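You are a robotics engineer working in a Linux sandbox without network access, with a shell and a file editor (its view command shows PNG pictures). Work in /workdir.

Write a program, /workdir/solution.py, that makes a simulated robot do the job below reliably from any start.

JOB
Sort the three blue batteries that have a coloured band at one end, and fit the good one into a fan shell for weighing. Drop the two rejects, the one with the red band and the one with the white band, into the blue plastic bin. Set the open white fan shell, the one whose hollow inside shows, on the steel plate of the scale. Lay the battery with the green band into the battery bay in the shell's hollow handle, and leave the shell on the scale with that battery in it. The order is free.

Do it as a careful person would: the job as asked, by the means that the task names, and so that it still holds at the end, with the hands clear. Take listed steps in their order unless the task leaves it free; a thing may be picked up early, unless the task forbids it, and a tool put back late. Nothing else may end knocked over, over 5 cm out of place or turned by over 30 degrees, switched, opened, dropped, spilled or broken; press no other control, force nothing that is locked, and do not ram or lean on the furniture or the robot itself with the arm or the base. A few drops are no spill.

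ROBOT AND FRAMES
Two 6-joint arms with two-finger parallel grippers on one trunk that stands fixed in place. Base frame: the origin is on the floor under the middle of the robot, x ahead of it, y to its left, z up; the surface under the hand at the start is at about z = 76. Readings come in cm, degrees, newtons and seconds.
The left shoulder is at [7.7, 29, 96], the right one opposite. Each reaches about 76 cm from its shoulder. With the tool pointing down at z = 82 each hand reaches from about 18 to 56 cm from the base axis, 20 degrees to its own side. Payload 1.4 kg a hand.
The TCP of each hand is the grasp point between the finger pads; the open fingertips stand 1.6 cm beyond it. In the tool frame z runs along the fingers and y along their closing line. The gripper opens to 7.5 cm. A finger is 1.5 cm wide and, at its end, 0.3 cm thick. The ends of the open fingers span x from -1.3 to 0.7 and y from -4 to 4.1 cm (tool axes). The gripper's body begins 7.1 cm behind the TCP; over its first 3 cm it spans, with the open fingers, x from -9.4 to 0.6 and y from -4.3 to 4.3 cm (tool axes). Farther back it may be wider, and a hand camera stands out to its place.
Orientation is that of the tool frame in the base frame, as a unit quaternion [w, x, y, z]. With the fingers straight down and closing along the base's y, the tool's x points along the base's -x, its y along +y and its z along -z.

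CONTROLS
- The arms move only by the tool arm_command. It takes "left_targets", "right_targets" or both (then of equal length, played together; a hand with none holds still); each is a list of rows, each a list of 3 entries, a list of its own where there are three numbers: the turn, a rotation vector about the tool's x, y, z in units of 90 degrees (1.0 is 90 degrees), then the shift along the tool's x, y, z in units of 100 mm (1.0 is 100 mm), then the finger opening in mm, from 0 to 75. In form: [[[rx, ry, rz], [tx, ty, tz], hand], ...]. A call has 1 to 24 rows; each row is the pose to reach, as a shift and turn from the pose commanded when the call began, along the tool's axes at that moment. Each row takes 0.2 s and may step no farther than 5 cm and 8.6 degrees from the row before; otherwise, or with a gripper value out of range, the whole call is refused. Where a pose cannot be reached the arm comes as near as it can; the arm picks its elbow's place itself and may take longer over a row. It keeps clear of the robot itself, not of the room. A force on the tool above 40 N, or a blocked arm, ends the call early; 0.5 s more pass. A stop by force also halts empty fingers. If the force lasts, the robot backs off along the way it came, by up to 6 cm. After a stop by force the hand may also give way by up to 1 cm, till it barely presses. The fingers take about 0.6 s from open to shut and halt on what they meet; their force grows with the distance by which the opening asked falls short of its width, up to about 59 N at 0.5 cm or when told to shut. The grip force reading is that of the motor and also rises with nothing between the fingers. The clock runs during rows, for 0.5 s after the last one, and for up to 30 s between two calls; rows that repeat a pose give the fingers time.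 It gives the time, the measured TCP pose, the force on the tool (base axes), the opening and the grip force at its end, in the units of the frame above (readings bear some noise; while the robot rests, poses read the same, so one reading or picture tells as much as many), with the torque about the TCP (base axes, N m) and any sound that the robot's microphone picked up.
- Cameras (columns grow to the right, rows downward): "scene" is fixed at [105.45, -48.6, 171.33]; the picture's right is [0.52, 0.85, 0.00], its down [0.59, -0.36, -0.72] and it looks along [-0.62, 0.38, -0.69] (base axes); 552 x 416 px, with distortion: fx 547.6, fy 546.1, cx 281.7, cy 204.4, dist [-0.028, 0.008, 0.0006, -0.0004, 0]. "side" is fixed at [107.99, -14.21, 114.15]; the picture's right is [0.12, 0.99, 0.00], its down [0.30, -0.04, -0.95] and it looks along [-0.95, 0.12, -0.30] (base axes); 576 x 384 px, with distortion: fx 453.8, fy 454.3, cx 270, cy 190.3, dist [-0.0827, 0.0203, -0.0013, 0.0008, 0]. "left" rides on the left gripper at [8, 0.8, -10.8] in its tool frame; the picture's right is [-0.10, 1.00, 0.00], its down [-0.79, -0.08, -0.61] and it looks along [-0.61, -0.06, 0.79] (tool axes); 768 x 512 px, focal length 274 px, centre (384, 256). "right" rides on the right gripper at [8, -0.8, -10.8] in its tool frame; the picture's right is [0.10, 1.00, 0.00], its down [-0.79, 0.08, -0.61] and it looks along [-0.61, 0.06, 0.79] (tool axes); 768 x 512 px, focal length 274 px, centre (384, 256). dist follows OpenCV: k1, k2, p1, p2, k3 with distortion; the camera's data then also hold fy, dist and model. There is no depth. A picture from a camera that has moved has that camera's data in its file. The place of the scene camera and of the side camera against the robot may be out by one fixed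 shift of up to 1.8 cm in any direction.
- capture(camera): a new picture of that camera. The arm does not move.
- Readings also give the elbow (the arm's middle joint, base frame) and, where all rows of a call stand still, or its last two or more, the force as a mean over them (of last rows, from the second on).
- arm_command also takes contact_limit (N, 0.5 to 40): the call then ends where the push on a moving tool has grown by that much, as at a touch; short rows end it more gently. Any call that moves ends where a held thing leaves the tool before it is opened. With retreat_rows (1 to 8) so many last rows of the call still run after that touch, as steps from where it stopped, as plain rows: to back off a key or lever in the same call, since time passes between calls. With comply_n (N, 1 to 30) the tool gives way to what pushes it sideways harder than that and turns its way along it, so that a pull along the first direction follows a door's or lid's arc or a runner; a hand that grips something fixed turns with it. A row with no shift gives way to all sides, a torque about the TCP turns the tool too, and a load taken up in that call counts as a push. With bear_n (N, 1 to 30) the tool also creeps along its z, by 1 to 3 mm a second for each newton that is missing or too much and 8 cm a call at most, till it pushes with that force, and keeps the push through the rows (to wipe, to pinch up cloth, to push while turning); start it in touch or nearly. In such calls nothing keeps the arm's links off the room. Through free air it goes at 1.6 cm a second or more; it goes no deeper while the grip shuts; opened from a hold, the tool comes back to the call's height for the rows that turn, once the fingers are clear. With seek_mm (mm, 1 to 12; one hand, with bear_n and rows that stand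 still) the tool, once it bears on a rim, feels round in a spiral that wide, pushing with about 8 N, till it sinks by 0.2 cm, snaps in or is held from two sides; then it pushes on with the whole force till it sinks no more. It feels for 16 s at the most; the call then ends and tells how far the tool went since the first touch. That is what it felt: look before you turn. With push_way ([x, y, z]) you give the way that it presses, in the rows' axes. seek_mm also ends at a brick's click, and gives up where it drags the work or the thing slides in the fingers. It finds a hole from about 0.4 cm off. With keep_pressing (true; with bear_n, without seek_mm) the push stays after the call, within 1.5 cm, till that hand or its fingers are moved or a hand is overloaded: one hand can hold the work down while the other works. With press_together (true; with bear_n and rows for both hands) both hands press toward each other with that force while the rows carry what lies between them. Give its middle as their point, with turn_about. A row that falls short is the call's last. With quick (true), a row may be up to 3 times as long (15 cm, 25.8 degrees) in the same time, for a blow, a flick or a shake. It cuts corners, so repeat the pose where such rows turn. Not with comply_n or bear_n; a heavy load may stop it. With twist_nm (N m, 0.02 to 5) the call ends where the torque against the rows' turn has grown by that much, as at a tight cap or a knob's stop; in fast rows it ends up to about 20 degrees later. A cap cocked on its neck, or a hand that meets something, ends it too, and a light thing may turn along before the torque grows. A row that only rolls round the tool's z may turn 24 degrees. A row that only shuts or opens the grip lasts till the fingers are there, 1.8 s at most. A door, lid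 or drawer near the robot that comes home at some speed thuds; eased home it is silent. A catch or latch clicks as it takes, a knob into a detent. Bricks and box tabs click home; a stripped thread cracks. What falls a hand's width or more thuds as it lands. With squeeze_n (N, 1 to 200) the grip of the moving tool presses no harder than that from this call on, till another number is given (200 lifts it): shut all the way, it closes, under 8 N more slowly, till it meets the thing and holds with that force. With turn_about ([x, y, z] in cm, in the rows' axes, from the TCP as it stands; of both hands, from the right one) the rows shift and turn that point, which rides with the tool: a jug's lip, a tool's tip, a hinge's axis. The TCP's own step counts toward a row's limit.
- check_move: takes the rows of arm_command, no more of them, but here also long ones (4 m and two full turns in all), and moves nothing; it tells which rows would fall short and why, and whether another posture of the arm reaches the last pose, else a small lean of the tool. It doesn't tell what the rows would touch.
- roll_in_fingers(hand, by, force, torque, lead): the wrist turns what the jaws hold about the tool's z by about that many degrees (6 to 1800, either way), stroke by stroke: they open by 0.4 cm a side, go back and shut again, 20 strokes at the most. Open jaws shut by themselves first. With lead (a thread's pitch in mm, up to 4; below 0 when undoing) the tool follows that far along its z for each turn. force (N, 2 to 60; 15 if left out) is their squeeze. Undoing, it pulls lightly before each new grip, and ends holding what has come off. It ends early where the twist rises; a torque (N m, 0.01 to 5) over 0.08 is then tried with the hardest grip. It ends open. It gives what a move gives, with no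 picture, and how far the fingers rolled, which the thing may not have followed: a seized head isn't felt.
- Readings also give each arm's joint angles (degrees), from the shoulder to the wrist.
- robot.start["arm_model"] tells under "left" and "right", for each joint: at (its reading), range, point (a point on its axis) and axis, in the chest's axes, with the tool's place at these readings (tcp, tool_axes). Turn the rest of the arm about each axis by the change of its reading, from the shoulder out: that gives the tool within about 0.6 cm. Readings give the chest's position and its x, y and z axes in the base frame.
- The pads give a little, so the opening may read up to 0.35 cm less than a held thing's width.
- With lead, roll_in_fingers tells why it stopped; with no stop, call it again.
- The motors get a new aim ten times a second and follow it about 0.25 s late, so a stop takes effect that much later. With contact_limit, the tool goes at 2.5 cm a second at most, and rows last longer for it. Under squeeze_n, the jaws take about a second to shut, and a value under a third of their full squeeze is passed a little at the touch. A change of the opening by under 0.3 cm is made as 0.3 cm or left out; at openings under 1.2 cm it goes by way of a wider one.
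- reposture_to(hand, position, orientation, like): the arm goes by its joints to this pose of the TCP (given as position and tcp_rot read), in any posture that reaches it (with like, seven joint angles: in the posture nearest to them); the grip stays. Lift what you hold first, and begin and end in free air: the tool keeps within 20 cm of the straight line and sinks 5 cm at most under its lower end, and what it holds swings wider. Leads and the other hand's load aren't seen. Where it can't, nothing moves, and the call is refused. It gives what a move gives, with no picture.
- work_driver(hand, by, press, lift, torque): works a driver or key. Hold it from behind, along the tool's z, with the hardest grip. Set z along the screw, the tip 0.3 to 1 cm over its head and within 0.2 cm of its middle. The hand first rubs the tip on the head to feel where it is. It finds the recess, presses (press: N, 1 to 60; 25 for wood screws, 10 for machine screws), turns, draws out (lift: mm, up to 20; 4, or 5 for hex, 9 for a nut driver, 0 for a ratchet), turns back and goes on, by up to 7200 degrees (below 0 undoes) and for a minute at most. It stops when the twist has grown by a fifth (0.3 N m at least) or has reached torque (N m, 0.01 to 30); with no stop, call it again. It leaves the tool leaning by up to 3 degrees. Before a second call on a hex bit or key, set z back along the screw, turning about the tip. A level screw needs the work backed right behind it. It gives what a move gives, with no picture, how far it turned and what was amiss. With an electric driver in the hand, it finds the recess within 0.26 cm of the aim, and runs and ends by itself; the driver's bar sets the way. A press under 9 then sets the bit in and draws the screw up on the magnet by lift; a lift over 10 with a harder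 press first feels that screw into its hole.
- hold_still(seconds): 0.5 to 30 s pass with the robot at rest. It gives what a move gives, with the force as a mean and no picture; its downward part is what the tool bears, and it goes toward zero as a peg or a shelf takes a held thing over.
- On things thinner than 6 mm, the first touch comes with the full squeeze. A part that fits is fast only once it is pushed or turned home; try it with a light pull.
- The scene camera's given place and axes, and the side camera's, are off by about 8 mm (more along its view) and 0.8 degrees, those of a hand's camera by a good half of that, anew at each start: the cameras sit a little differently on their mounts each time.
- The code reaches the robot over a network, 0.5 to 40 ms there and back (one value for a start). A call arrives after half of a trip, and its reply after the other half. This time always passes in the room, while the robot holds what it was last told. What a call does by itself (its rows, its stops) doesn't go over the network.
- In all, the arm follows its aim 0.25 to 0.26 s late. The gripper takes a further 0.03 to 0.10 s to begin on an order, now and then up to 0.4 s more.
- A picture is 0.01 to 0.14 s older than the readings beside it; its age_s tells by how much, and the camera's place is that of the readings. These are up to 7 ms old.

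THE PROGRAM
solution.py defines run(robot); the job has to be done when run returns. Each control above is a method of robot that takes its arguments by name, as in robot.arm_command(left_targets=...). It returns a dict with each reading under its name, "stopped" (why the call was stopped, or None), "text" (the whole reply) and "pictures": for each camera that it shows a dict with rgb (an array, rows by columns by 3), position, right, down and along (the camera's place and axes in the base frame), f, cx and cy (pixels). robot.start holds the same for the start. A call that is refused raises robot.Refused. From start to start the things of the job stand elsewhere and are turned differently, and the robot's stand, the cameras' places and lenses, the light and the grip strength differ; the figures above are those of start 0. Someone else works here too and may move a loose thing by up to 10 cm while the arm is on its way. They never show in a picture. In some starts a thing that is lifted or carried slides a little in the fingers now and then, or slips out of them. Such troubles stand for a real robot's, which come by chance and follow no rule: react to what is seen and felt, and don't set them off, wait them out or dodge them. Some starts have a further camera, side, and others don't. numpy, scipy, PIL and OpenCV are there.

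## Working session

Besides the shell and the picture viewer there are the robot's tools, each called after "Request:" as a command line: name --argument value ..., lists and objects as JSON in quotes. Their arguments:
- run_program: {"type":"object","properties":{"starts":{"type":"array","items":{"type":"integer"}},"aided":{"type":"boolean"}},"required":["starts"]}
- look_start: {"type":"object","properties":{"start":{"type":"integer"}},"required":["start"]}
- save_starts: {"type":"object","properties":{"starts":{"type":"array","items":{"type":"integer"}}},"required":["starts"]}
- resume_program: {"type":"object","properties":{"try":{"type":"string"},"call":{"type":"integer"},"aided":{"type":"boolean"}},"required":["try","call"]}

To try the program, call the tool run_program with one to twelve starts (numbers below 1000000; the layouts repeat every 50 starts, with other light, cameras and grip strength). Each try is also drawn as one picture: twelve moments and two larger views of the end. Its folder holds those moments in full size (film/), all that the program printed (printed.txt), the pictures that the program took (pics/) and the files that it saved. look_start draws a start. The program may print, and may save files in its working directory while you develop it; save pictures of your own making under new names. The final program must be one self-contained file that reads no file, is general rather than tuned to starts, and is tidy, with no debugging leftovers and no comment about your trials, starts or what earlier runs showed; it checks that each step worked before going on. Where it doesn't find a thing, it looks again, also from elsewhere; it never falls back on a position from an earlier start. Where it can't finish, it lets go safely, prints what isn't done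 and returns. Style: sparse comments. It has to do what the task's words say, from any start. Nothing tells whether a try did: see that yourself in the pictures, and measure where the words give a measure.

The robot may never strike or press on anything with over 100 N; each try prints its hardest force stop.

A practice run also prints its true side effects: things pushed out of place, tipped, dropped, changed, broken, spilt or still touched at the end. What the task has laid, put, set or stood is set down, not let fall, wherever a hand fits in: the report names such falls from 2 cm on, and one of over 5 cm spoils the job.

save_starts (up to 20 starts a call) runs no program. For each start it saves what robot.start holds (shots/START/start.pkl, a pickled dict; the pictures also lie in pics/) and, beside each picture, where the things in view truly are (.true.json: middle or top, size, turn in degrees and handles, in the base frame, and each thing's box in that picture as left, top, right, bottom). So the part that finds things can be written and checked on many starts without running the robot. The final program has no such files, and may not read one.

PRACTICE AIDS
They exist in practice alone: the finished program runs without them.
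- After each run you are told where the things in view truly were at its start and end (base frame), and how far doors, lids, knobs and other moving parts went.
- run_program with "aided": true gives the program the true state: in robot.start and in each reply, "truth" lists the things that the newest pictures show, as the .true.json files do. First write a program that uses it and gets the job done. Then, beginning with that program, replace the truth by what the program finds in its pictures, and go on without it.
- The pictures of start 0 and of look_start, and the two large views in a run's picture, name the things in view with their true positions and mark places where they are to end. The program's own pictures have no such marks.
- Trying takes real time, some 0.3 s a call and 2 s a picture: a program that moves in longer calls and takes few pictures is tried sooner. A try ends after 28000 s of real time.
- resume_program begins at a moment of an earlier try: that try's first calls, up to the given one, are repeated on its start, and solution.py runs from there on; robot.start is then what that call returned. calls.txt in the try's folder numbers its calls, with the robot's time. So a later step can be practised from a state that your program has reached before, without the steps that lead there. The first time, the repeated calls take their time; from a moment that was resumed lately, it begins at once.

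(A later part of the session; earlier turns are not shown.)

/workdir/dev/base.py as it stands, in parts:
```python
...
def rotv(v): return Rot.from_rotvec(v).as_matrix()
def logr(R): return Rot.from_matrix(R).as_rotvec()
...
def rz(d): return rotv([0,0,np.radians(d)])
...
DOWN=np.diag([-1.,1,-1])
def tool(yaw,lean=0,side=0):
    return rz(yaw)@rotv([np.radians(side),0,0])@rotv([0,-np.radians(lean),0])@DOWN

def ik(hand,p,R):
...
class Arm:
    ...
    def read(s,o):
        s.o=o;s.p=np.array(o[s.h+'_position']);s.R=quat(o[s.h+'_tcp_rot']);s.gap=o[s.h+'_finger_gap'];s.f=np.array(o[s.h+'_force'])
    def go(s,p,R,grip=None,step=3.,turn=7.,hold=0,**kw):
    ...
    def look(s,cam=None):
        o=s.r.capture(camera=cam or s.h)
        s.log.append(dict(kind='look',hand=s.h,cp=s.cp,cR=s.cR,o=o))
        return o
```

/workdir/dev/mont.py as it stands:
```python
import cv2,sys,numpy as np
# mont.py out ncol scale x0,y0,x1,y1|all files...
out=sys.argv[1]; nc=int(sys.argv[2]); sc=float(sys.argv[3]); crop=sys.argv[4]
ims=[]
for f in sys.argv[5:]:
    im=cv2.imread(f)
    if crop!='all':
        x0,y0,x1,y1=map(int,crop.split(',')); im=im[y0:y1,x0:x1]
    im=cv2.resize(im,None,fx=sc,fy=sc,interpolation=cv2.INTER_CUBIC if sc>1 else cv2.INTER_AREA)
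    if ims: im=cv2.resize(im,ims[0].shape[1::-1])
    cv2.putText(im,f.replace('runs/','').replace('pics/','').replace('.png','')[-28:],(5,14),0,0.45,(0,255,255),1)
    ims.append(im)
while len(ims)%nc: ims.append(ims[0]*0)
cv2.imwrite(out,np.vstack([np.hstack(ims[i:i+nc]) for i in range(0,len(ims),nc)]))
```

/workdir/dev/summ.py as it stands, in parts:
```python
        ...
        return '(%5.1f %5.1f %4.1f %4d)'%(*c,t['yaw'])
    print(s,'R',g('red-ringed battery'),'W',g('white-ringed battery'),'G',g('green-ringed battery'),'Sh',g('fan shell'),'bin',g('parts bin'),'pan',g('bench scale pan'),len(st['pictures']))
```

```bash
cd /workdir
cat >> dev/base.py <<'E'

WOFF=np.array([-4.33,0,-16.66])
def posture(hand,p,R):
    s=1 if hand=='left' else -1
    W=p+R@WOFF; q,D=ik(hand,p,R)
    return np.array([q[0],np.hypot(W[0]-6,W[1]-30*s),W[2],180-q[1]-q[2]-q[3],q[4],q[5]])
def unposture(hand,u):
    s=1 if hand=='left' else -1
    R=rz(u[0])@rotv([0,-np.radians(u[3]),0])@rotv([np.radians(u[4]),0,0])@DOWN@rz(u[5])
    W=np.array([6,30*s,u[2]])+rz(u[0])@[u[1],0,0]
    return W-R@WOFF,R
def margin(hand,p,R):
    q,D=ik(hand,p,R)
    return min((51.6-D)*5,118-abs(q[5]),88-abs(q[3]),88-abs(q[4]),175-q[2])
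def play(s,poses,**kw):
    while poses:
        part,poses=poses[:24],poses[24:]
        rows=[[list(logr(s.cR.T@b)/(np.pi/2)),list(s.cR.T@(a-s.cp)/10),float(s.grip)] for a,b in part]
        o=s.r.arm_command(**{s.h+'_targets':rows},**kw)
        s.cp,s.cR=part[-1]; s.read(o)
        s.log.append(dict(kind='move',hand=s.h,cp=s.cp,cR=s.cR,o=o))
        if o['stopped']: print('STOP',o['stopped']); return o
    return o
def swing(s,p,R,grip=None,**kw):
    if grip is not None: s.grip=grip
    a,b=posture(s.h,s.cp,s.cR),posture(s.h,np.array(p,float),R)
    for n in range(1,200):
        P=[unposture(s.h,a+(b-a)*k/n) for k in range(n+1)]
        if all(np.linalg.norm(x[0]-y[0])<3.5 and np.linalg.norm(logr(x[1].T@y[1]))<np.radians(8) for x,y in zip(P,P[1:])): break
    return play(s,P[1:],**kw)
def settle(s,p,R,n=2,tol=.15):
    for i in range(n):
        e=np.array(p)-s.p
        if np.linalg.norm(e)<tol: break
        s.go(s.cp+e,R@s.R.T@s.cR)
Arm.swing=swing;Arm.settle=settle
def rep(a,tag=''): print(tag,'p',a.p.round(2),'err',(a.p-a.cp).round(2),np.degrees(logr(a.R@a.cR.T)).round(1),'F',a.f,'gap',a.gap,a.o[a.h+'_finger_force'],a.o['stopped'],a.o['t'])
E
cat > solution.py <<'E'
import sys; sys.path.insert(0,'/workdir/dev')
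from base import *
UP=np.array([0,0,1.])
def run(robot):
    log=[]
    T={t['name']:t for t in robot.start['truth']}
    def truth(tag):
        o=robot.capture(camera='scene'); log.append(dict(kind='look',hand=None,o=o))
        for t in o['truth']:
            T[t['name']]=t
        print(tag,[(n[:5],T[n]['centre'],T[n]['yaw'],T[n]['tilt']) for n in('fan shell','green-ringed battery')])
    r=Arm(robot,'right',log); l=Arm(robot,'left',log)
    l.swing([25,35,100],tool(0))
    sh=np.array(T['fan shell']['centre']); yaw=T['fan shell']['yaw']
    g=sh+rz(yaw)@[1.0,.4,0]; g[2]=76+.5+1.6
    R=tool(yaw,0); print(margin('right',g,R))
    r.swing(g+8*UP,R,75); r.look(); r.go(g+3*UP,R); r.settle(g+3*UP,R); r.look(); r.go(r.cp-3*UP,r.cR,step=1); r.settle(g,R); rep(r,'at'); r.look()
    r.go(r.cp,r.cR,0,hold=5,squeeze_n=15); rep(r,'shut'); r.look(); truth('shut')
    r.go(r.cp+8*UP,r.cR); rep(r,'up'); r.look(); truth('up')
    r.swing([36,-6,90],tool(0)); r.look()
    for p,Rl in [([36,10,88],tool(-90,45)),([36,9,86],tool(-90,60)),([40,8,88],tool(-100,45))]:
        print(margin('left',np.array(p,float),Rl)); l.swing(p,Rl,75); l.look()
    l.swing([25,30,98],tool(0))
    pan=np.array(T['bench scale pan']['top'])
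    Y=90; q=pan+rz(Y)@[1.0,.4,0]+2.1*UP; R=tool(Y)
    r.swing(q+6*UP,R); r.look(); r.settle(q+6*UP,R)
    for k in range(7):
        r.go(r.cp-UP*(4.5 if k==0 else .5),r.cR,step=1); rep(r,'down')
    truth('down')
    r.go(r.cp,r.cR,70,hold=3); r.go(r.cp+8*UP,r.cR); truth('free')
    sh=np.array(T['fan shell']['centre'])
    for d,Rr in [([0,0,7],tool(90)),([0,4,5],tool(90,-20)),([0,-4,5],tool(-90,-20)),([0,-8,5],tool(-90,-20)),([4,0,5],tool(0,-25)),([7,0,6],tool(0,-25)),([1,0,4],tool(0,20)),([2,0,4],tool(0,0)),([0,-1,4],tool(-90,0)),([0,-3,4],tool(-90,15)),([0,3,4],tool(90,15)),([2,2,4],tool(45,0)),([2,-2,4],tool(-45,0))]:
        p=sh+d; m=margin('right',p,Rr)
        if m>1: r.swing(p,Rr,75); r.look()
        else: print('skip',d,m)
    b=np.array(T['green-ringed battery']['centre']); by=T['green-ringed battery']['yaw']
    g=b.copy(); g[2]=76+.4+1.6
    R=max([tool(by),tool(by+180)],key=lambda R:margin('right',g,R)); flip=R[:2,0]@rz(by)[:2,0]>0
    r.go(r.cp+5*UP,r.cR); r.swing(g+8*UP,R,40); r.look(); r.go(g+3*UP,R); r.settle(g+3*UP,R); r.look(); r.go(r.cp-3*UP,r.cR,step=1); r.settle(g,R); rep(r,'at'); r.look()
    r.go(r.cp,r.cR,0,hold=5,squeeze_n=20); rep(r,'shut'); r.look(); truth('shut')
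    r.go(r.cp+12*UP,r.cR); rep(r,'up'); r.look(); truth('up')
    bay=np.array(T['battery bay']['top']); Y=T['battery bay']['yaw']+(0 if flip else 180)
    q=bay+2.0*UP; R=tool(Y); print('flip',flip,margin('right',q,R))
    r.swing(q+8*UP,R); r.look(); r.go(q+4*UP,R); r.settle(q+4*UP,R); r.look(); truth('hover')
    for k in range(7):
        r.go(r.cp-UP*(2 if k==0 else .5),r.cR,step=1); rep(r,'down')
    r.look(); truth('down')
    r.go(r.cp,r.cR,26,hold=3); r.look(); r.go(r.cp+8*UP,r.cR); r.look(); truth('free')
    pickle.dump(log,open('log.pkl','wb'))
E
```

```text
(no output)
```

Request:
run_program --starts '[27]' --aided true

```text
start 27: the program ran to its end; ended at 87 s after 95 calls; force stops 0; side effects: shell left is still touched; picture: runs/004_start27/film.png
truly, at the start (base frame, cm): red-ringed battery middle [23.9, 11.4, 76.9], turned 67.0 degrees; parts bin middle [43.8, 24.5, 79.3], turned -110.0 degrees; white-ringed battery middle [27.2, 2.4, 76.9], turned 116.0 degrees; fan shell middle [46.7, -6.0, 77.3], turned 79.0 degrees; bench scale pan top [37.8, -27.0, 77.8], turned -90.0 degrees; green-ringed battery middle [27.2, -12.2, 76.9], turned 141.0 degrees; battery bay top [46.0, -6.5, 76.2], turned 79.0 degrees; white-ringed battery plug middle [19.2, 10.5, 76.1], turned -42.0 degrees; red-ringed battery plug middle [24.8, 20.4, 76.2], turned -90.0 degrees; green-ringed battery plug middle [19.3, -12.2, 76.1], turned -94.0 degrees; battery lead middle [19.2, 11.5, 74.6]; bench scale middle [36.0, -27.0, 76.9], turned -90.0 degrees; battery lead middle [28.1, 23.0, 76.2]; battery lead middle [17.6, -6.1, 75.4]; bench scale tare button middle [27.4, -32.5, 77.9], slid to -0.0 (shut 0.0, open 0.2); fan wheel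 middle [47.4, 1.0, 77.2], turned to 0.0 degrees (shut 0.0, open 360.0)
truly, at the end (base frame, cm): red-ringed battery middle [23.9, 11.4, 76.9], turned 67.0 degrees; parts bin middle [43.8, 24.5, 79.3], turned -110.0 degrees; white-ringed battery middle [27.2, 2.4, 76.9], turned 116.0 degrees; fan shell middle [37.6, -26.8, 85.2], turned 88.0 degrees; bench scale pan top [37.8, -27.0, 77.8], turned -90.0 degrees; green-ringed battery middle [37.2, -27.3, 85.2], turned -93.0 degrees; battery bay top [36.9, -27.5, 84.1], turned 88.0 degrees; fan wheel middle [37.3, -19.8, 85.1], turned to 1.3 degrees (shut 0.0, open 360.0); bench scale middle [36.0, -27.0, 76.9], turned -90.0 degrees; battery lead middle [27.5, -36.0, 82.3]; bench scale tare button middle [27.4, -32.5, 77.9], slid to -0.0 (shut 0.0, open 0.2); battery lead middle [28.1, 23.0, 76.2]; coiled-lead battery middle [36.1, -54.0, 77.3], turned 0.0 degrees; white-ringed battery plug middle [19.2, 10.5, 76.1], turned -42.0 degrees; coiled-lead battery middle [34.6, -56.1, 77.3], turned 180.0 degrees; battery lead middle [19.2, 11.5, 74.6]
truly, parts that move: bench scale tare button slides from 0 (shut) to 2 (open) mm: -0 at the start, -0 to -0 on the way, -0 at the end; fan wheel turns from 0 (shut) to 360 (open) degrees: 0 at the start, -0.1 to 1.3 on the way, 1.3 at the end
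7 None 29.9
down p [ 37.54 -26.01  81.46] err [0.02 0.05 0.39] [-0.  -0.3 -0. ] F [ 1.  -0.6  1.8] gap 5.22 16.6 None 30.6
down p [ 37.69 -26.    80.95] err [0.17 0.06 0.38] [-0.  -0.3 -0. ] F [0.7 0.4 2.5] gap 5.22 16.1 None 31.3
down p [ 37.6  -26.02  80.37] err [0.08 0.04 0.3 ] [-0.1 -0.2 -0. ] F [-0.8  0.2  1.4] gap 5.22 16.4 None 32.0
down p [ 37.68 -26.    79.84] err [0.16 0.06 0.27] [-0.  -0.5 -0. ] F [-0.2  0.1  2. ] gap 5.22 16.6 None 32.7
down p [ 37.69 -25.97  79.4 ] err [0.17 0.09 0.33] [-0.  -0.3 -0. ] F [0.  0.4 1.5] gap 5.22 16.7 None 33.4
down p [ 37.69 -25.98  79.38] err [0.17 0.08 0.81] [ 0.1 -0.4 -0. ] F [-0.2  0.1  6. ] gap 5.22 16.6 None 34.1
down [('fan s', [38.2, -26.8, 79.2], 90.0, 2), ('green', [27.2, -12.2, 76.9], 141.0, 0)]
free [('fan s', [38.3, -26.8, 79.1], 90.0, 0), ('green', [27.2, -12.2, 76.9], 141.0, 0)]
skip [4, 0, 5] -4.433409673633193
skip [7, 0, 6] -23.18492890914399
at p [ 27.21 -12.25  77.89] err [0.08 0.18 0.4 ] [ 0.4 -0.3  0.1] F [0.3 0.7 2.6] gap 3.91 0.0 None 69.2
shut p [ 27.09 -12.29  77.79] err [-0.04  0.14  0.3 ] [ 0.3 -0.1  0.2] F [-0.4 -1.3  1.7] gap 1.75 17.0 None 72.3
shut [('fan s', [38.3, -26.8, 79.1], 90.0, 0), ('green', [27.3, -12.1, 76.9], 141.0, 2)]
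up p [ 27.03 -12.44  89.2 ] err [-0.1  -0.01 -0.29] [-0.3  0.8  0.1] F [-0.4 -0.6 -3. ] gap 1.75 16.4 None 73.7
up [('fan s', [38.3, -26.8, 79.1], 90.0, 0), ('green', [27.1, -12.2, 88.3], 141.0, 1)]
flip True 40.158927730890625
hover [('fan s', [38.3, -26.8, 79.1], 90.0, 0), ('green', [37.7, -27.1, 83.2], -91.0, 2)]
down p [ 37.71 -27.54  82.01] err [-0.    0.19  0.29] [ 0.1 -0.6  0.1] F [-0.5  0.   0.6] gap 1.77 16.3 None 80.3
down p [ 37.82 -27.58  81.54] err [0.11 0.15 0.32] [ 0.2 -0.5  0.1] F [0.1 1.  1.5] gap 1.77 16.3 None 81.0
down p [ 37.77 -27.61  80.95] err [0.06 0.12 0.23] [ 0.1 -0.6  0.1] F [-0.5 -0.2  1.9] gap 1.77 16.7 None 81.7
down p [ 37.85 -27.62  80.45] err [0.14 0.11 0.23] [ 0.2 -0.5  0.2] F [-0.3  1.1  2.3] gap 1.77 16.3 None 82.4
down p [ 37.84 -27.64  80.18] err [0.13 0.09 0.46] [ 0.2 -0.6  0.2] F [-0.4  0.5  3.2] gap 1.75 16.0 None 83.2
down p [ 37.85 -27.64  80.17] err [0.14 0.09 0.95] [ 0.2 -0.6  0.2] F [-2.7  0.8  6.4] gap 1.75 17.0 None 83.9
down p [ 37.85 -27.64  80.15] err [0.14 0.09 1.43] [ 0.1 -0.6  0.2] F [-3.5  0.9 10.8] gap 1.75 16.5 None 84.6
down [('fan s', [38.3, -26.8, 79.1], 90.0, 0), ('green', [37.9, -27.2, 79.3], -91.0, 2)]
free [('fan s', [37.6, -26.8, 85.2], 88.0, 4), ('green', [37.2, -27.3, 85.2], -93.0, 13)]
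```

```bash
cd /workdir; head -8 runs/004_start27/printed.txt; ls runs/004_start27/pics/*.png | xargs -n1 basename | tr '\n' ' '; P=runs/004_start27/pics; python3 dev/mont.py dev/a.png 3 1.3 190,0,590,330 $(ls $P/*_right.png | tail -9)
```

```text
12.746015330715217
at p [46.31 -5.02 77.88] err [-0.   -0.01  0.17] [ 0.2  0.1 -0.1] F [-5.9 -5.3  0.4] gap 7.5 0.1 None 9.2
shut p [46.3  -5.   77.81] err [-0.01  0.01  0.1 ] [ 0.2 -0.1 -0.1] F [0.2 0.  1.9] gap 5.22 16.0 None 12.5
shut [('fan s', [46.6, -5.9, 77.3], 80.0, 0), ('green', [27.2, -12.2, 76.9], 141.0, 0)]
up p [45.97 -5.29 84.21] err [-0.34 -0.28 -1.5 ] [-0.9  1.5  0. ] F [-2.5 -1.7 -2.3] gap 5.22 16.4 None 13.6
up [('fan s', [46.2, -6.2, 83.6], 80.0, 2), ('green', [27.2, -12.2, 76.9], 141.0, 0)]
46.55835718395125
31.7488206794455
000_left.png 000_right.png 000_scene.png 000_side.png 003_right.png 007_right.png 011_right.png 014_right.png 015_scene.png 017_right.png 018_scene.png 020_right.png 023_left.png 025_left.png 027_left.png 031_right.png 041_scene.png 044_scene.png 046_right.png 048_right.png 051_right.png 053_right.png 055_right.png 058_right.png 060_right.png 062_right.png 065_right.png 067_right.png 069_right.png 073_right.png 076_right.png 078_right.png 081_right.png 082_scene.png 084_right.png 085_scene.png 087_right.png 091_right.png 092_scene.png 101_right.png 102_scene.png 104_right.png 106_right.png 107_scene.png 
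```

View /workdir/dev/a.png

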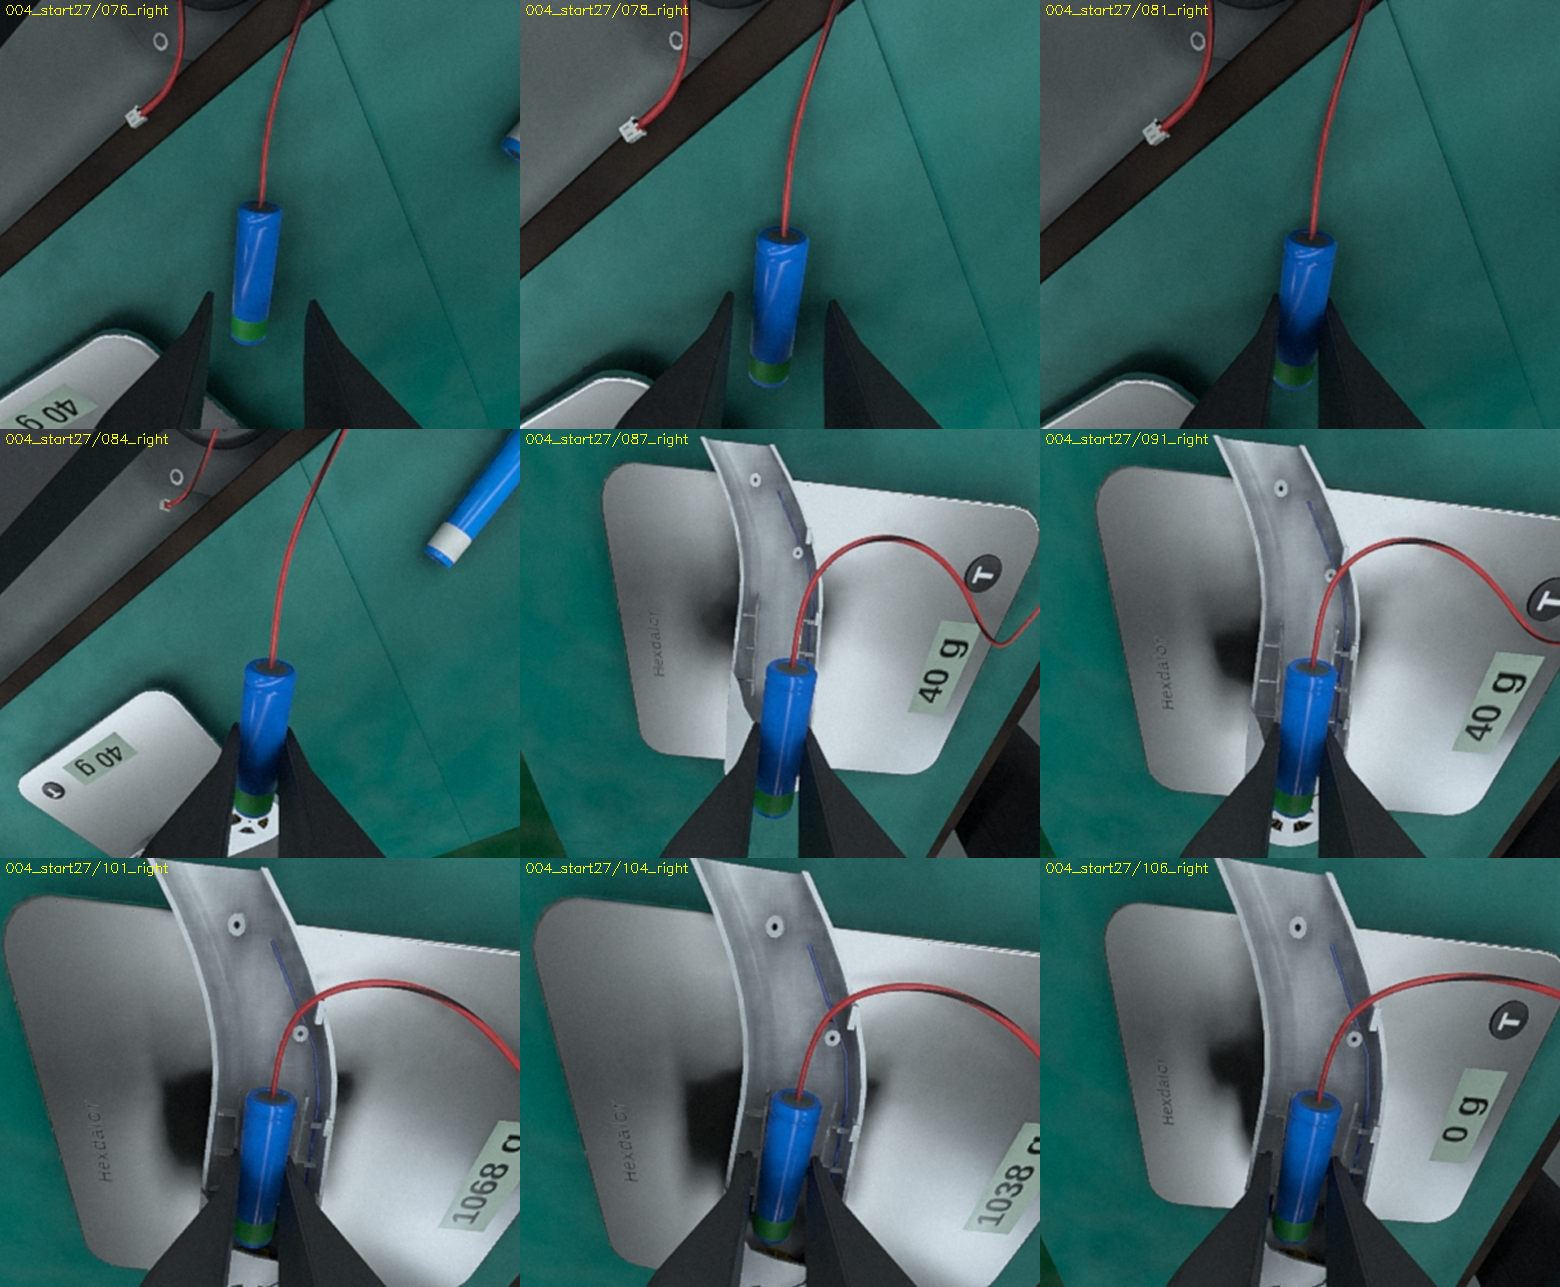

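```bash
cd /workdir; P=runs/004_start27/pics; python3 dev/mont.py dev/a.png 2 1.0 0,0,768,330 $P/023_left.png $P/025_left.png $P/014_right.png $P/031_right.png;  python3 dev/mont.py dev/b.png 3 1.0 130,0,660,330 $P/046_right.png $P/048_right.png $P/051_right.png $P/053_right.png $P/055_right.png $P/058_right.png $P/060_right.png $P/062_right.png $P/065_right.png 
```

```text
(no output)
```

View /workdir/dev/a.png

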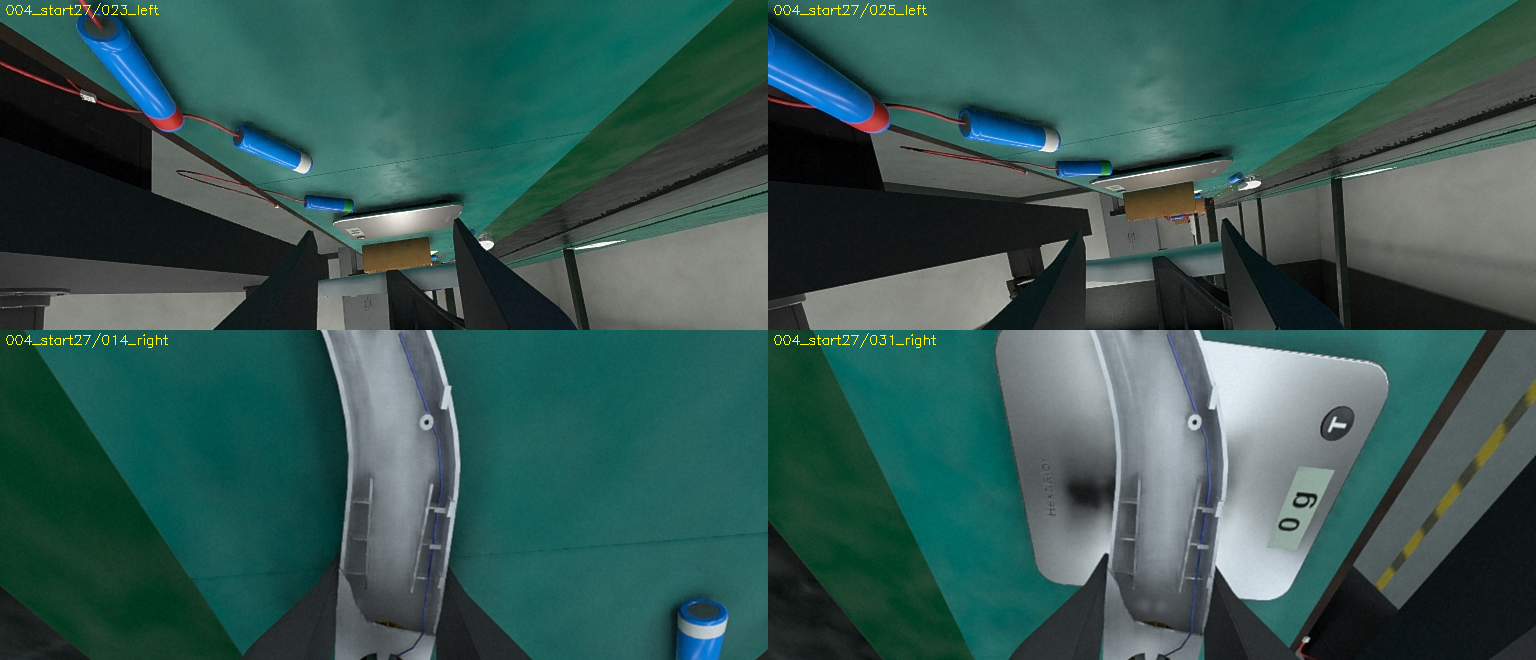

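View /workdir/dev/b.png

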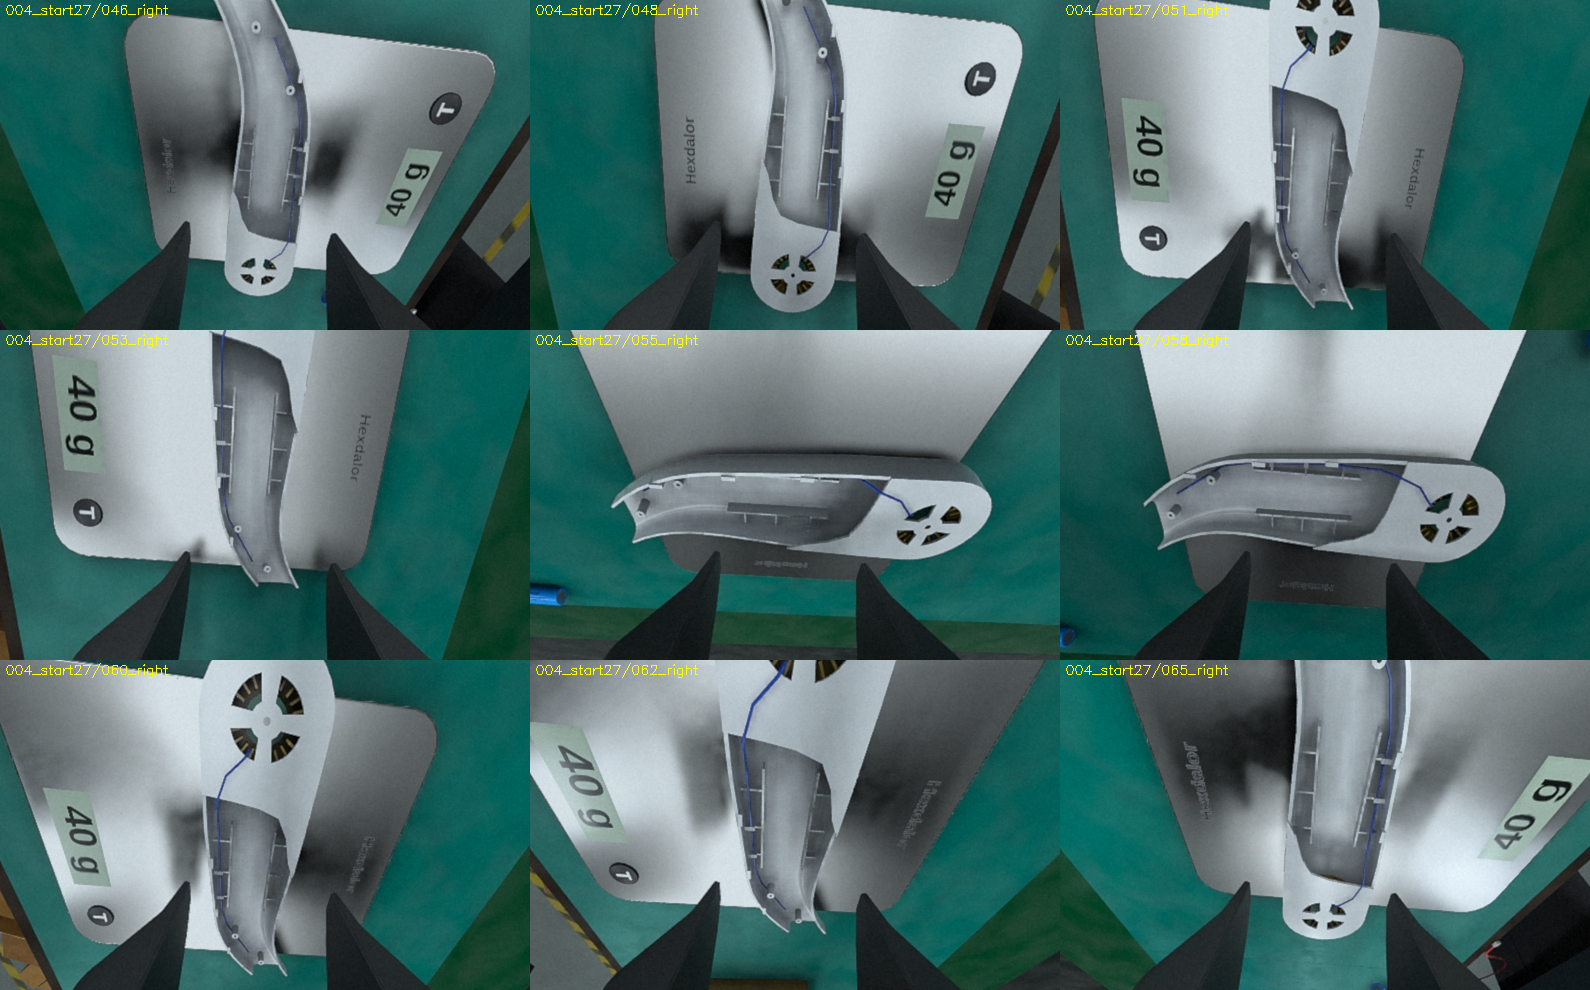

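```bash
cd /workdir; cat > dev/zoom.py <<'E'
import cv2,sys,numpy as np
def zoom(f,x0,y0,x1,y1,sc):
    im=cv2.imread(f) if isinstance(f,str) else f
    M=np.array([[sc,0,-x0*sc],[0,sc,-y0*sc]],float)
    im=cv2.warpAffine(im,M,(int((x1-x0)*sc),int((y1-y0)*sc)),flags=cv2.INTER_CUBIC)
    for x in range((x0//20+1)*20,x1,20):
        for y in range((y0//20+1)*20,y1,20): cv2.drawMarker(im,(int((x-x0)*sc),int((y-y0)*sc)),(0,0,255),0,5,1)
        cv2.putText(im,str(x),(int((x-x0)*sc)-12,10),0,.4,(0,255,255),1)
    for y in range((y0//20+1)*20,y1,20): cv2.putText(im,str(y),(0,int((y-y0)*sc)+4),0,.4,(0,255,255),1)
    return im
E
python3 -c "
import sys; sys.path.insert(0,'dev')
from zoom import *
P='runs/004_start27/pics/'
a=np.hstack([zoom(P+'046_right.png',330,0,450,320,4),zoom(P+'051_right.png',330,0,460,320,4),zoom(P+'060_right.png',320,0,470,320,4)])
cv2.imwrite('dev/a.png',a)
a=np.vstack([zoom(P+'055_right.png',200,110,600,250,4),zoom(P+'058_right.png',200,110,600,250,4)])
cv2.imwrite('dev/b.png',a)
"
```

```text
(no output)
```

View /workdir/dev/a.png

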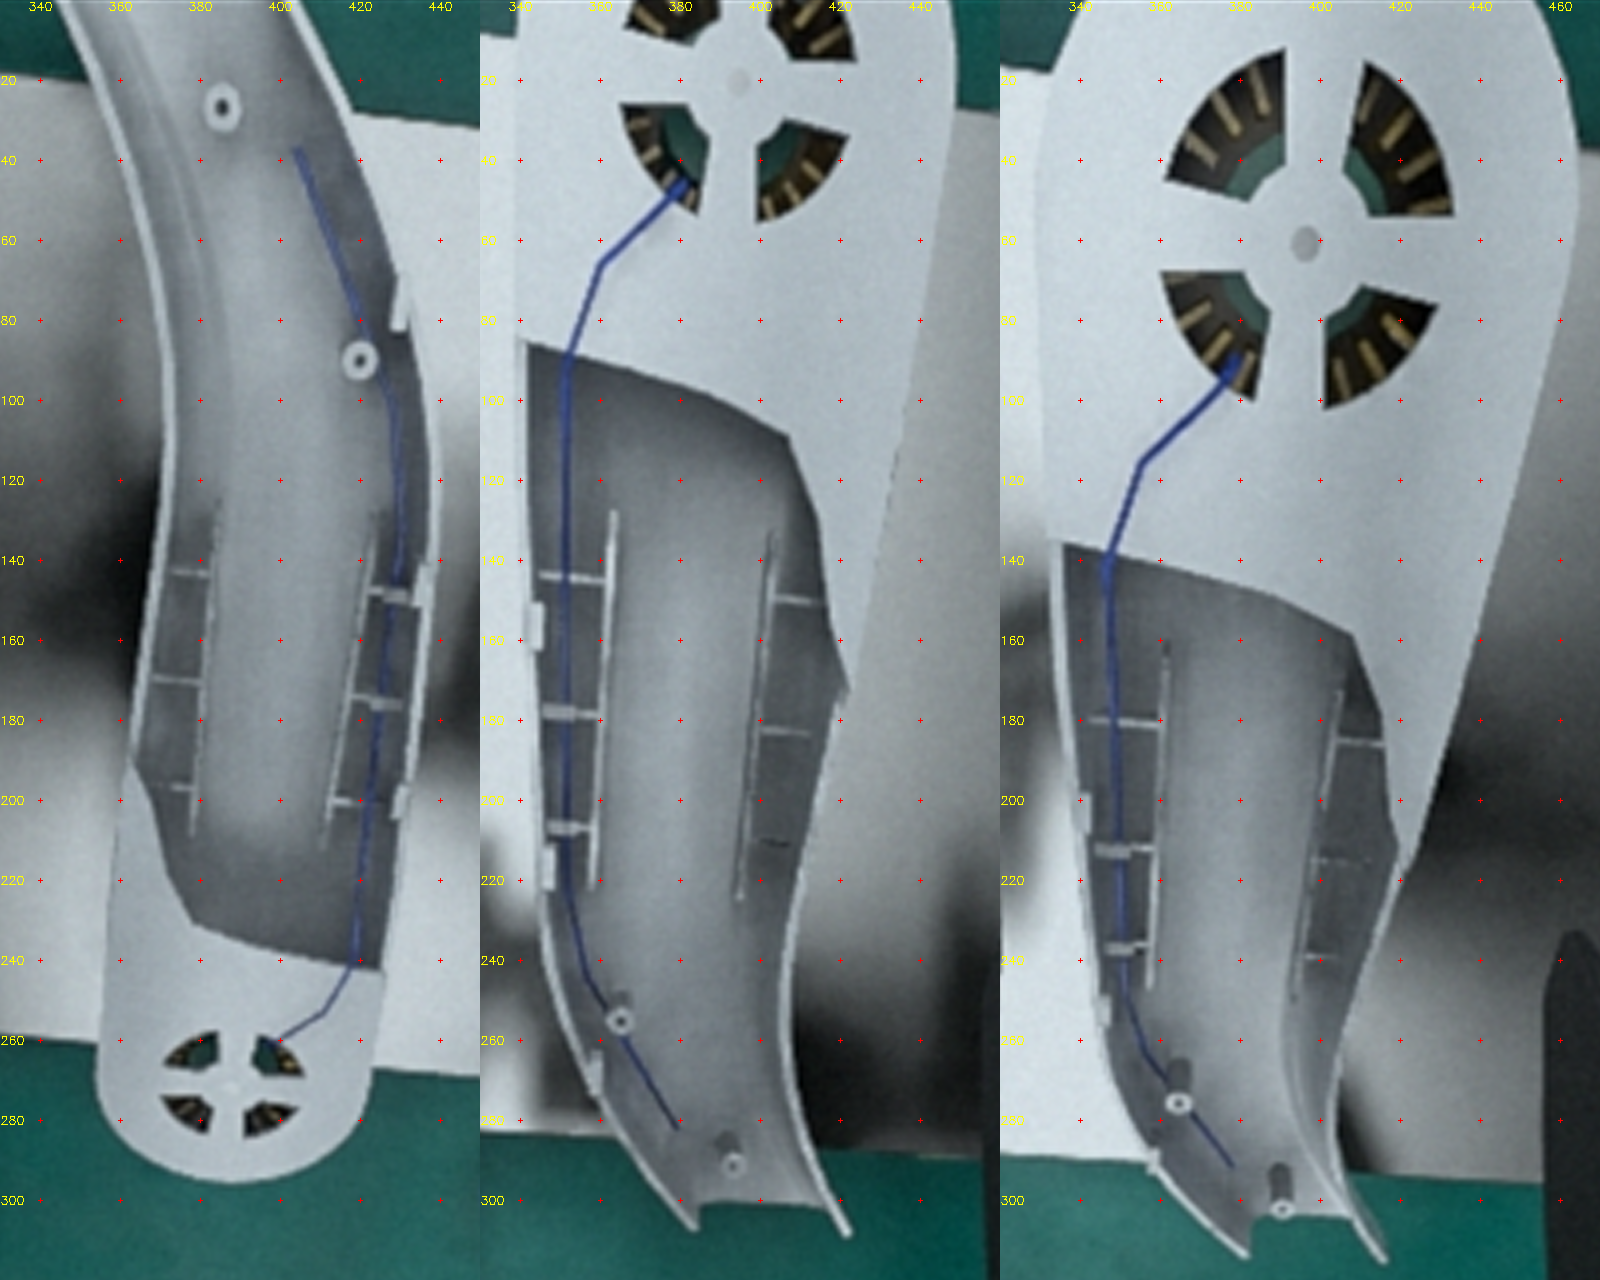

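View /workdir/dev/b.png

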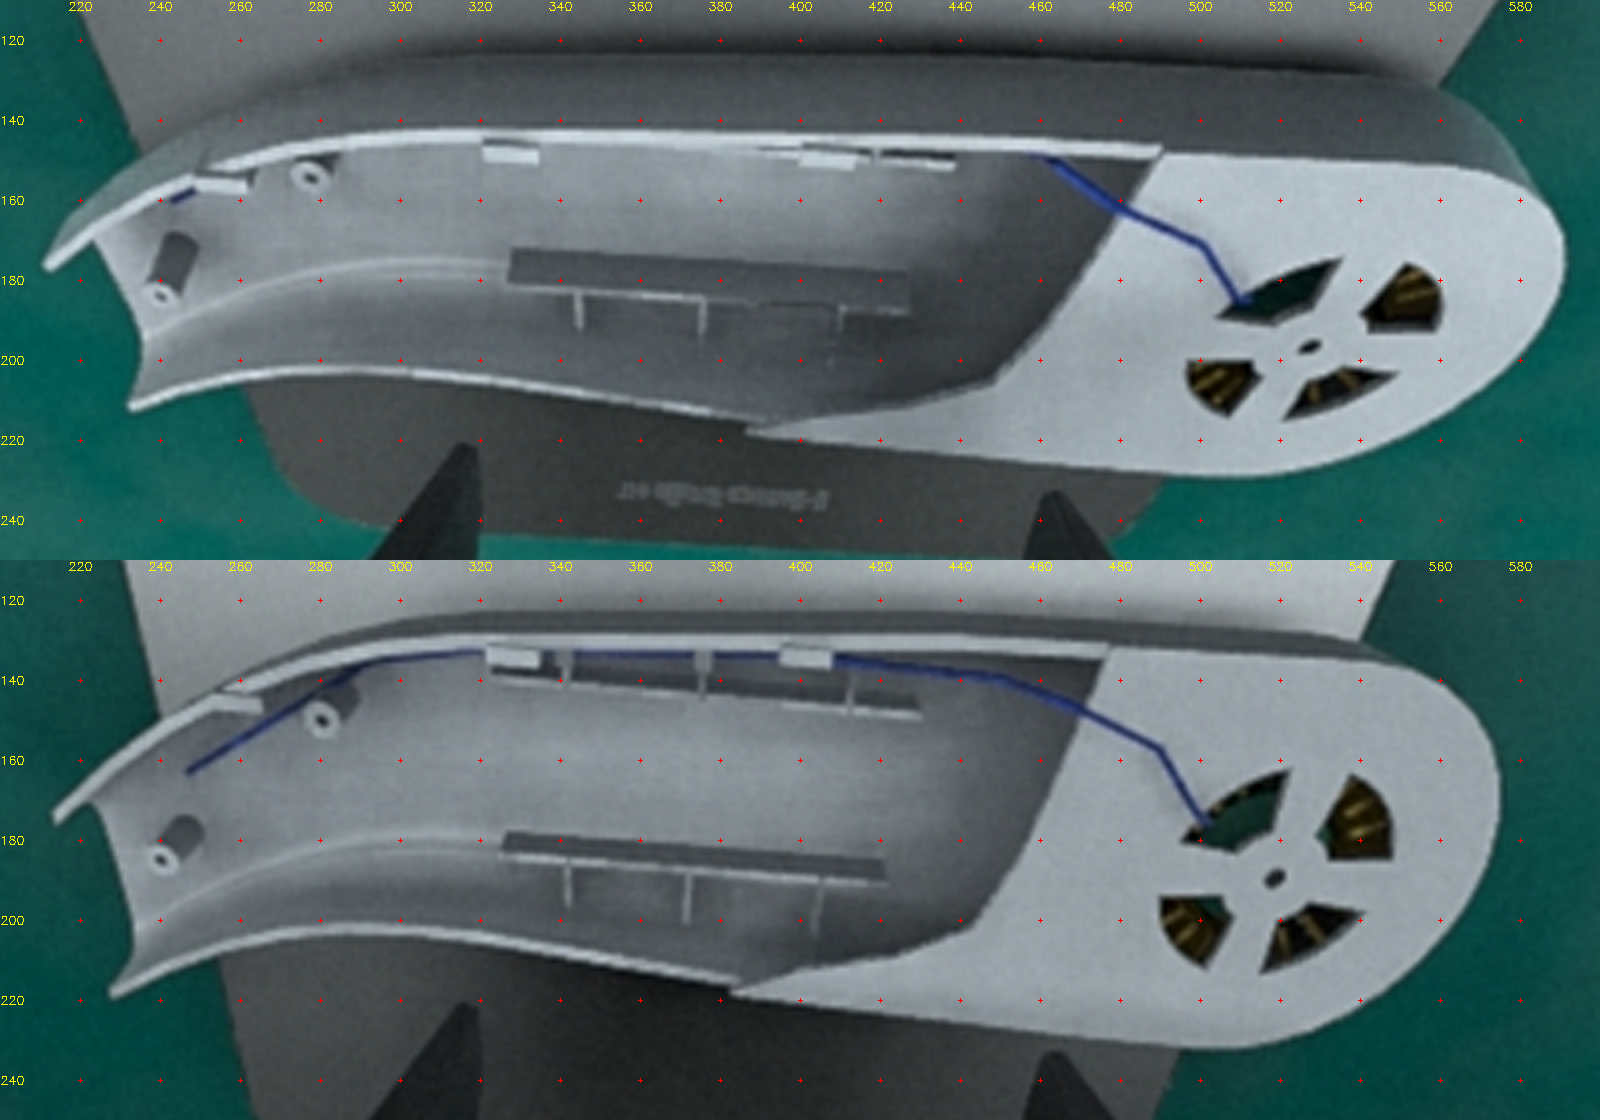

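```bash
cd /workdir; cat > dev/ba.py <<'E'
import sys; sys.path.insert(0,'dev')
from base import *
import json
O={'046':(330,0,0,0,dict(hub=(231,1088),A=(381,970),B=(193,923),C=(131,762),p1=(360,360),p2=(222,107),Wt=(375,535),Oh=(192,836),Ot=(218,502),O1=(212,573),O2=(203,681),O3=(196,789),W1=(367,593),W2=(349,697),W3=(332,800))),
'051':(330,480,0,0,dict(hub=(739,82),A=(526,343),B=(788,436),C=(850,692),p1=(621,1021),p2=(733,1165),tW=(696,1229),tO=(848,1236),Wh=(613,511),Wt=(593,889),Oh=(772,533),Ot=(739,900),O1=(747,841),O2=(757,730),O3=(768,598),W1=(596,828),W2=(602,715),W3=(609,581),v1=(619,103),v3=(698,217),v4=(757,223),v5=(849,135),v6=(857,62))),
'060':(320,1000,0,0,dict(hub=(1306,244),A=(1062,542),B=(1352,634),p1=(1179,1103),p2=(1282,1209),tW=(1247,1257),tO=(1385,1261),Wh=(1167,650),Wt=(1150,988),Oh=(1341,688),Ot=(1294,1003),O1=(1303,957),O2=(1317,860),O3=(1333,742),W1=(1153,945),W2=(1157,850),W3=(1163,724),v1=(1160,270),v3=(1255,402),v4=(1324,410),v5=(1439,305),v6=(1454,216),v7=(1365,60),v8=(1285,46),v9=(1164,179))),
'055':(200,0,110,0,dict(hub=(1310,346),A=(1160,157),B=(995,384),C=(747,432),p1=(311,178),p2=(161,296),tW=(45,267),tO=(130,408),Oh=(908,312),Ot=(506,283),Wh=(955,166),O1=(579,289),O2=(702,299),O3=(840,307),v1=(1341,257),v3=(1214,317),v4=(1186,360),v5=(1229,418),v6=(1282,420),v7=(1398,373),v8=(1438,331),v9=(1406,262),Otb=(513,248),Ohb=(911,274))),
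'058':(200,0,110,560,dict(hub=(1275,878),A=(1106,658),B=(972,929),C=(730,992),p1=(322,720),p2=(161,859),tW=(55,821),tO=(111,995),Oh=(886,883),Ot=(499,853),Wh=(922,716),Wt=(492,680),O1=(568,858),O2=(689,868),O3=(820,877),W1=(567,688),W2=(703,698),W3=(850,710),v1=(1291,767),v3=(1181,842),v4=(1160,897),v5=(1206,969),v6=(1260,974),v7=(1367,912),v8=(1393,859),v9=(1352,773),Otb=(505,832),Ohb=(885,859)))}
obs={k:{n:np.array([x0+(u-X)/4,y0+(v-Y)/4]) for n,(u,v) in d.items()} for k,(x0,X,y0,Y,d) in O.items()}
obs['046']['T']=np.array([575,108.]);obs['051']['T']=np.array([223,239.]);obs['060']['T']=np.array([230,257.])
S=rz(90);s0=np.array([38.3,-26.8,77.8])
cams={}
for k in obs:
    p=json.load(open(f'runs/004_start27/pics/{k}_right.json'))
    R=np.c_[p['right'],p['down'],p['along']]; R=Rot.from_matrix(R).as_matrix()
    cams[k]=(S.T@(p['position']-s0),S.T@R)
names=sorted({n for d in obs.values() for n in d}); K=list(obs)
def cam(x,i):
    c,R=cams[K[i]]; t=c+13.46*R[:,2]; E=rotv(np.radians(x[6*i+3:6*i+6]))
    return t+x[6*i:6*i+3]+E@(c-t),E@R
def res(x):
    P=dict(zip(names,x[30:].reshape(-1,3))); r=[]
    for i,k in enumerate(K):
        c,R=cam(x,i)
        for n,u in obs[k].items():
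            q=(P[n]-c)@R; r+=list((np.array([383.5,255.5])+273.5*q[:2]/q[2]-u)/.5)
        r+=list(x[6*i:6*i+3]/1.)+list(x[6*i+3:6*i+6]/5)
    r+=list((P['hub']-[6.96,.56,2.6])/.02)
    r+=[(P[v][2]-2.6)/.02 for v in names if v[0]=='v' or v in'ABC']
    r+=[(P['tW'][2]-P['tO'][2])/.02,(P['Oh'][2]-P['Ot'][2])/.02,(P['Wh'][2]-P['Wt'][2])/.02,(P['Oh'][1]-P['Ot'][1]+P['Wh'][1]-P['Wt'][1])/.02]
    r+=[(min(P['tW'][0],P['tO'][0])+9.75)/.03]
    return np.array(r)
x=np.zeros(30+3*len(names))
for j,n in enumerate(names):
    k=[k for k in K if n in obs[k]][0]; c,R=cams[k]; d=R@np.r_[(obs[k][n]-[384,256])/273.5,1]; x[30+3*j:33+3*j]=c+d*(2-c[2])/d[2]
o=least_squares(res,x,loss='soft_l1'); x=o.x
print('rms',np.sqrt(np.mean(o.fun**2))); print(x[:30].reshape(5,6).round(2))
for n,p in zip(names,x[30:].reshape(-1,3)): print(n,p.round(2),end='; ')
print('T true',S.T@(np.array([27.4,-32.5,78.1])-s0))
C={k:cam(x,i) for i,k in enumerate(K)}
pickle.dump(C,open('dev/cams.pkl','wb'))
out=[]
for k,z in(('060',2.6),('058',2.6),('046',2.4)):
    c,R=C[k]; sc=70
    X,Y=np.meshgrid(np.arange(-11,11,1/sc),np.arange(4,-4,-1/sc)); q=(np.dstack([X,Y,0*X+z])-c)@R
    im=cv2.remap(cv2.imread(f'runs/004_start27/pics/{k}_right.png'),(383.5+273.5*q[...,0]/q[...,2]).astype('f'),(255.5+273.5*q[...,1]/q[...,2]).astype('f'),cv2.INTER_CUBIC)
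    for a in range(-10,11):
        cv2.putText(im,str(a),((a+11)*sc-5,12),0,.45,(0,255,255),1)
        for b in range(-3,4): cv2.drawMarker(im,((a+11)*sc,(4-b)*sc),(0,0,255),0,7,1)
    out.append(im)
cv2.imwrite('dev/a.png',np.vstack(out))
E
python3 dev/ba.py
```

```text
rms 0.6753794546960447
[[ 0.04 -0.59  0.3   1.03 -0.41 -0.88]
 [ 0.01  0.32  0.55 -1.1   0.24 -0.92]
 [ 0.19  0.31  0.52 -0.89 -0.24 -0.81]
 [-0.44  0.17  0.53 -0.05 -0.88 -0.51]
 [-0.34  0.13  0.3  -0.99 -0.51 -0.86]]
A [3.84 3.12 2.59]; B [ 3.05 -0.51  2.6 ]; C [-0.22 -1.8   2.61]; O1 [-2.75 -0.64  1.15]; O2 [-0.96 -0.64  1.14]; O3 [ 1.02 -0.62  1.17]; Oh [ 1.98 -0.61  1.18]; Ohb [ 2.06 -0.54  0.47]; Ot [-3.76 -0.61  1.17]; Otb [-3.76 -0.6   0.44]; T [-5.66 10.97  0.83]; W1 [-2.7   1.86  1.31]; W2 [-0.92  1.87  1.28]; W3 [1.08 1.87 1.19]; Wh [2.07 1.86 1.2 ]; Wt [-3.68  1.86  1.2 ]; hub [6.96 0.56 2.6 ]; p1 [-5.93  1.23  1.52]; p2 [-8.51 -0.95  1.51]; tO [-9.71 -3.17  1.7 ]; tW [-9.75 -0.37  1.71]; v1 [6.58 2.04 2.6 ]; v3 [5.49 0.95 2.6 ]; v4 [5.48 0.17 2.6 ]; v5 [ 6.56 -0.9   2.59]; v6 [ 7.33 -0.9   2.6 ]; v7 [8.42 0.18 2.6 ]; v8 [8.45 0.95 2.6 ]; v9 [7.35 2.04 2.61]; T true [-5.7 10.9  0.3]
```

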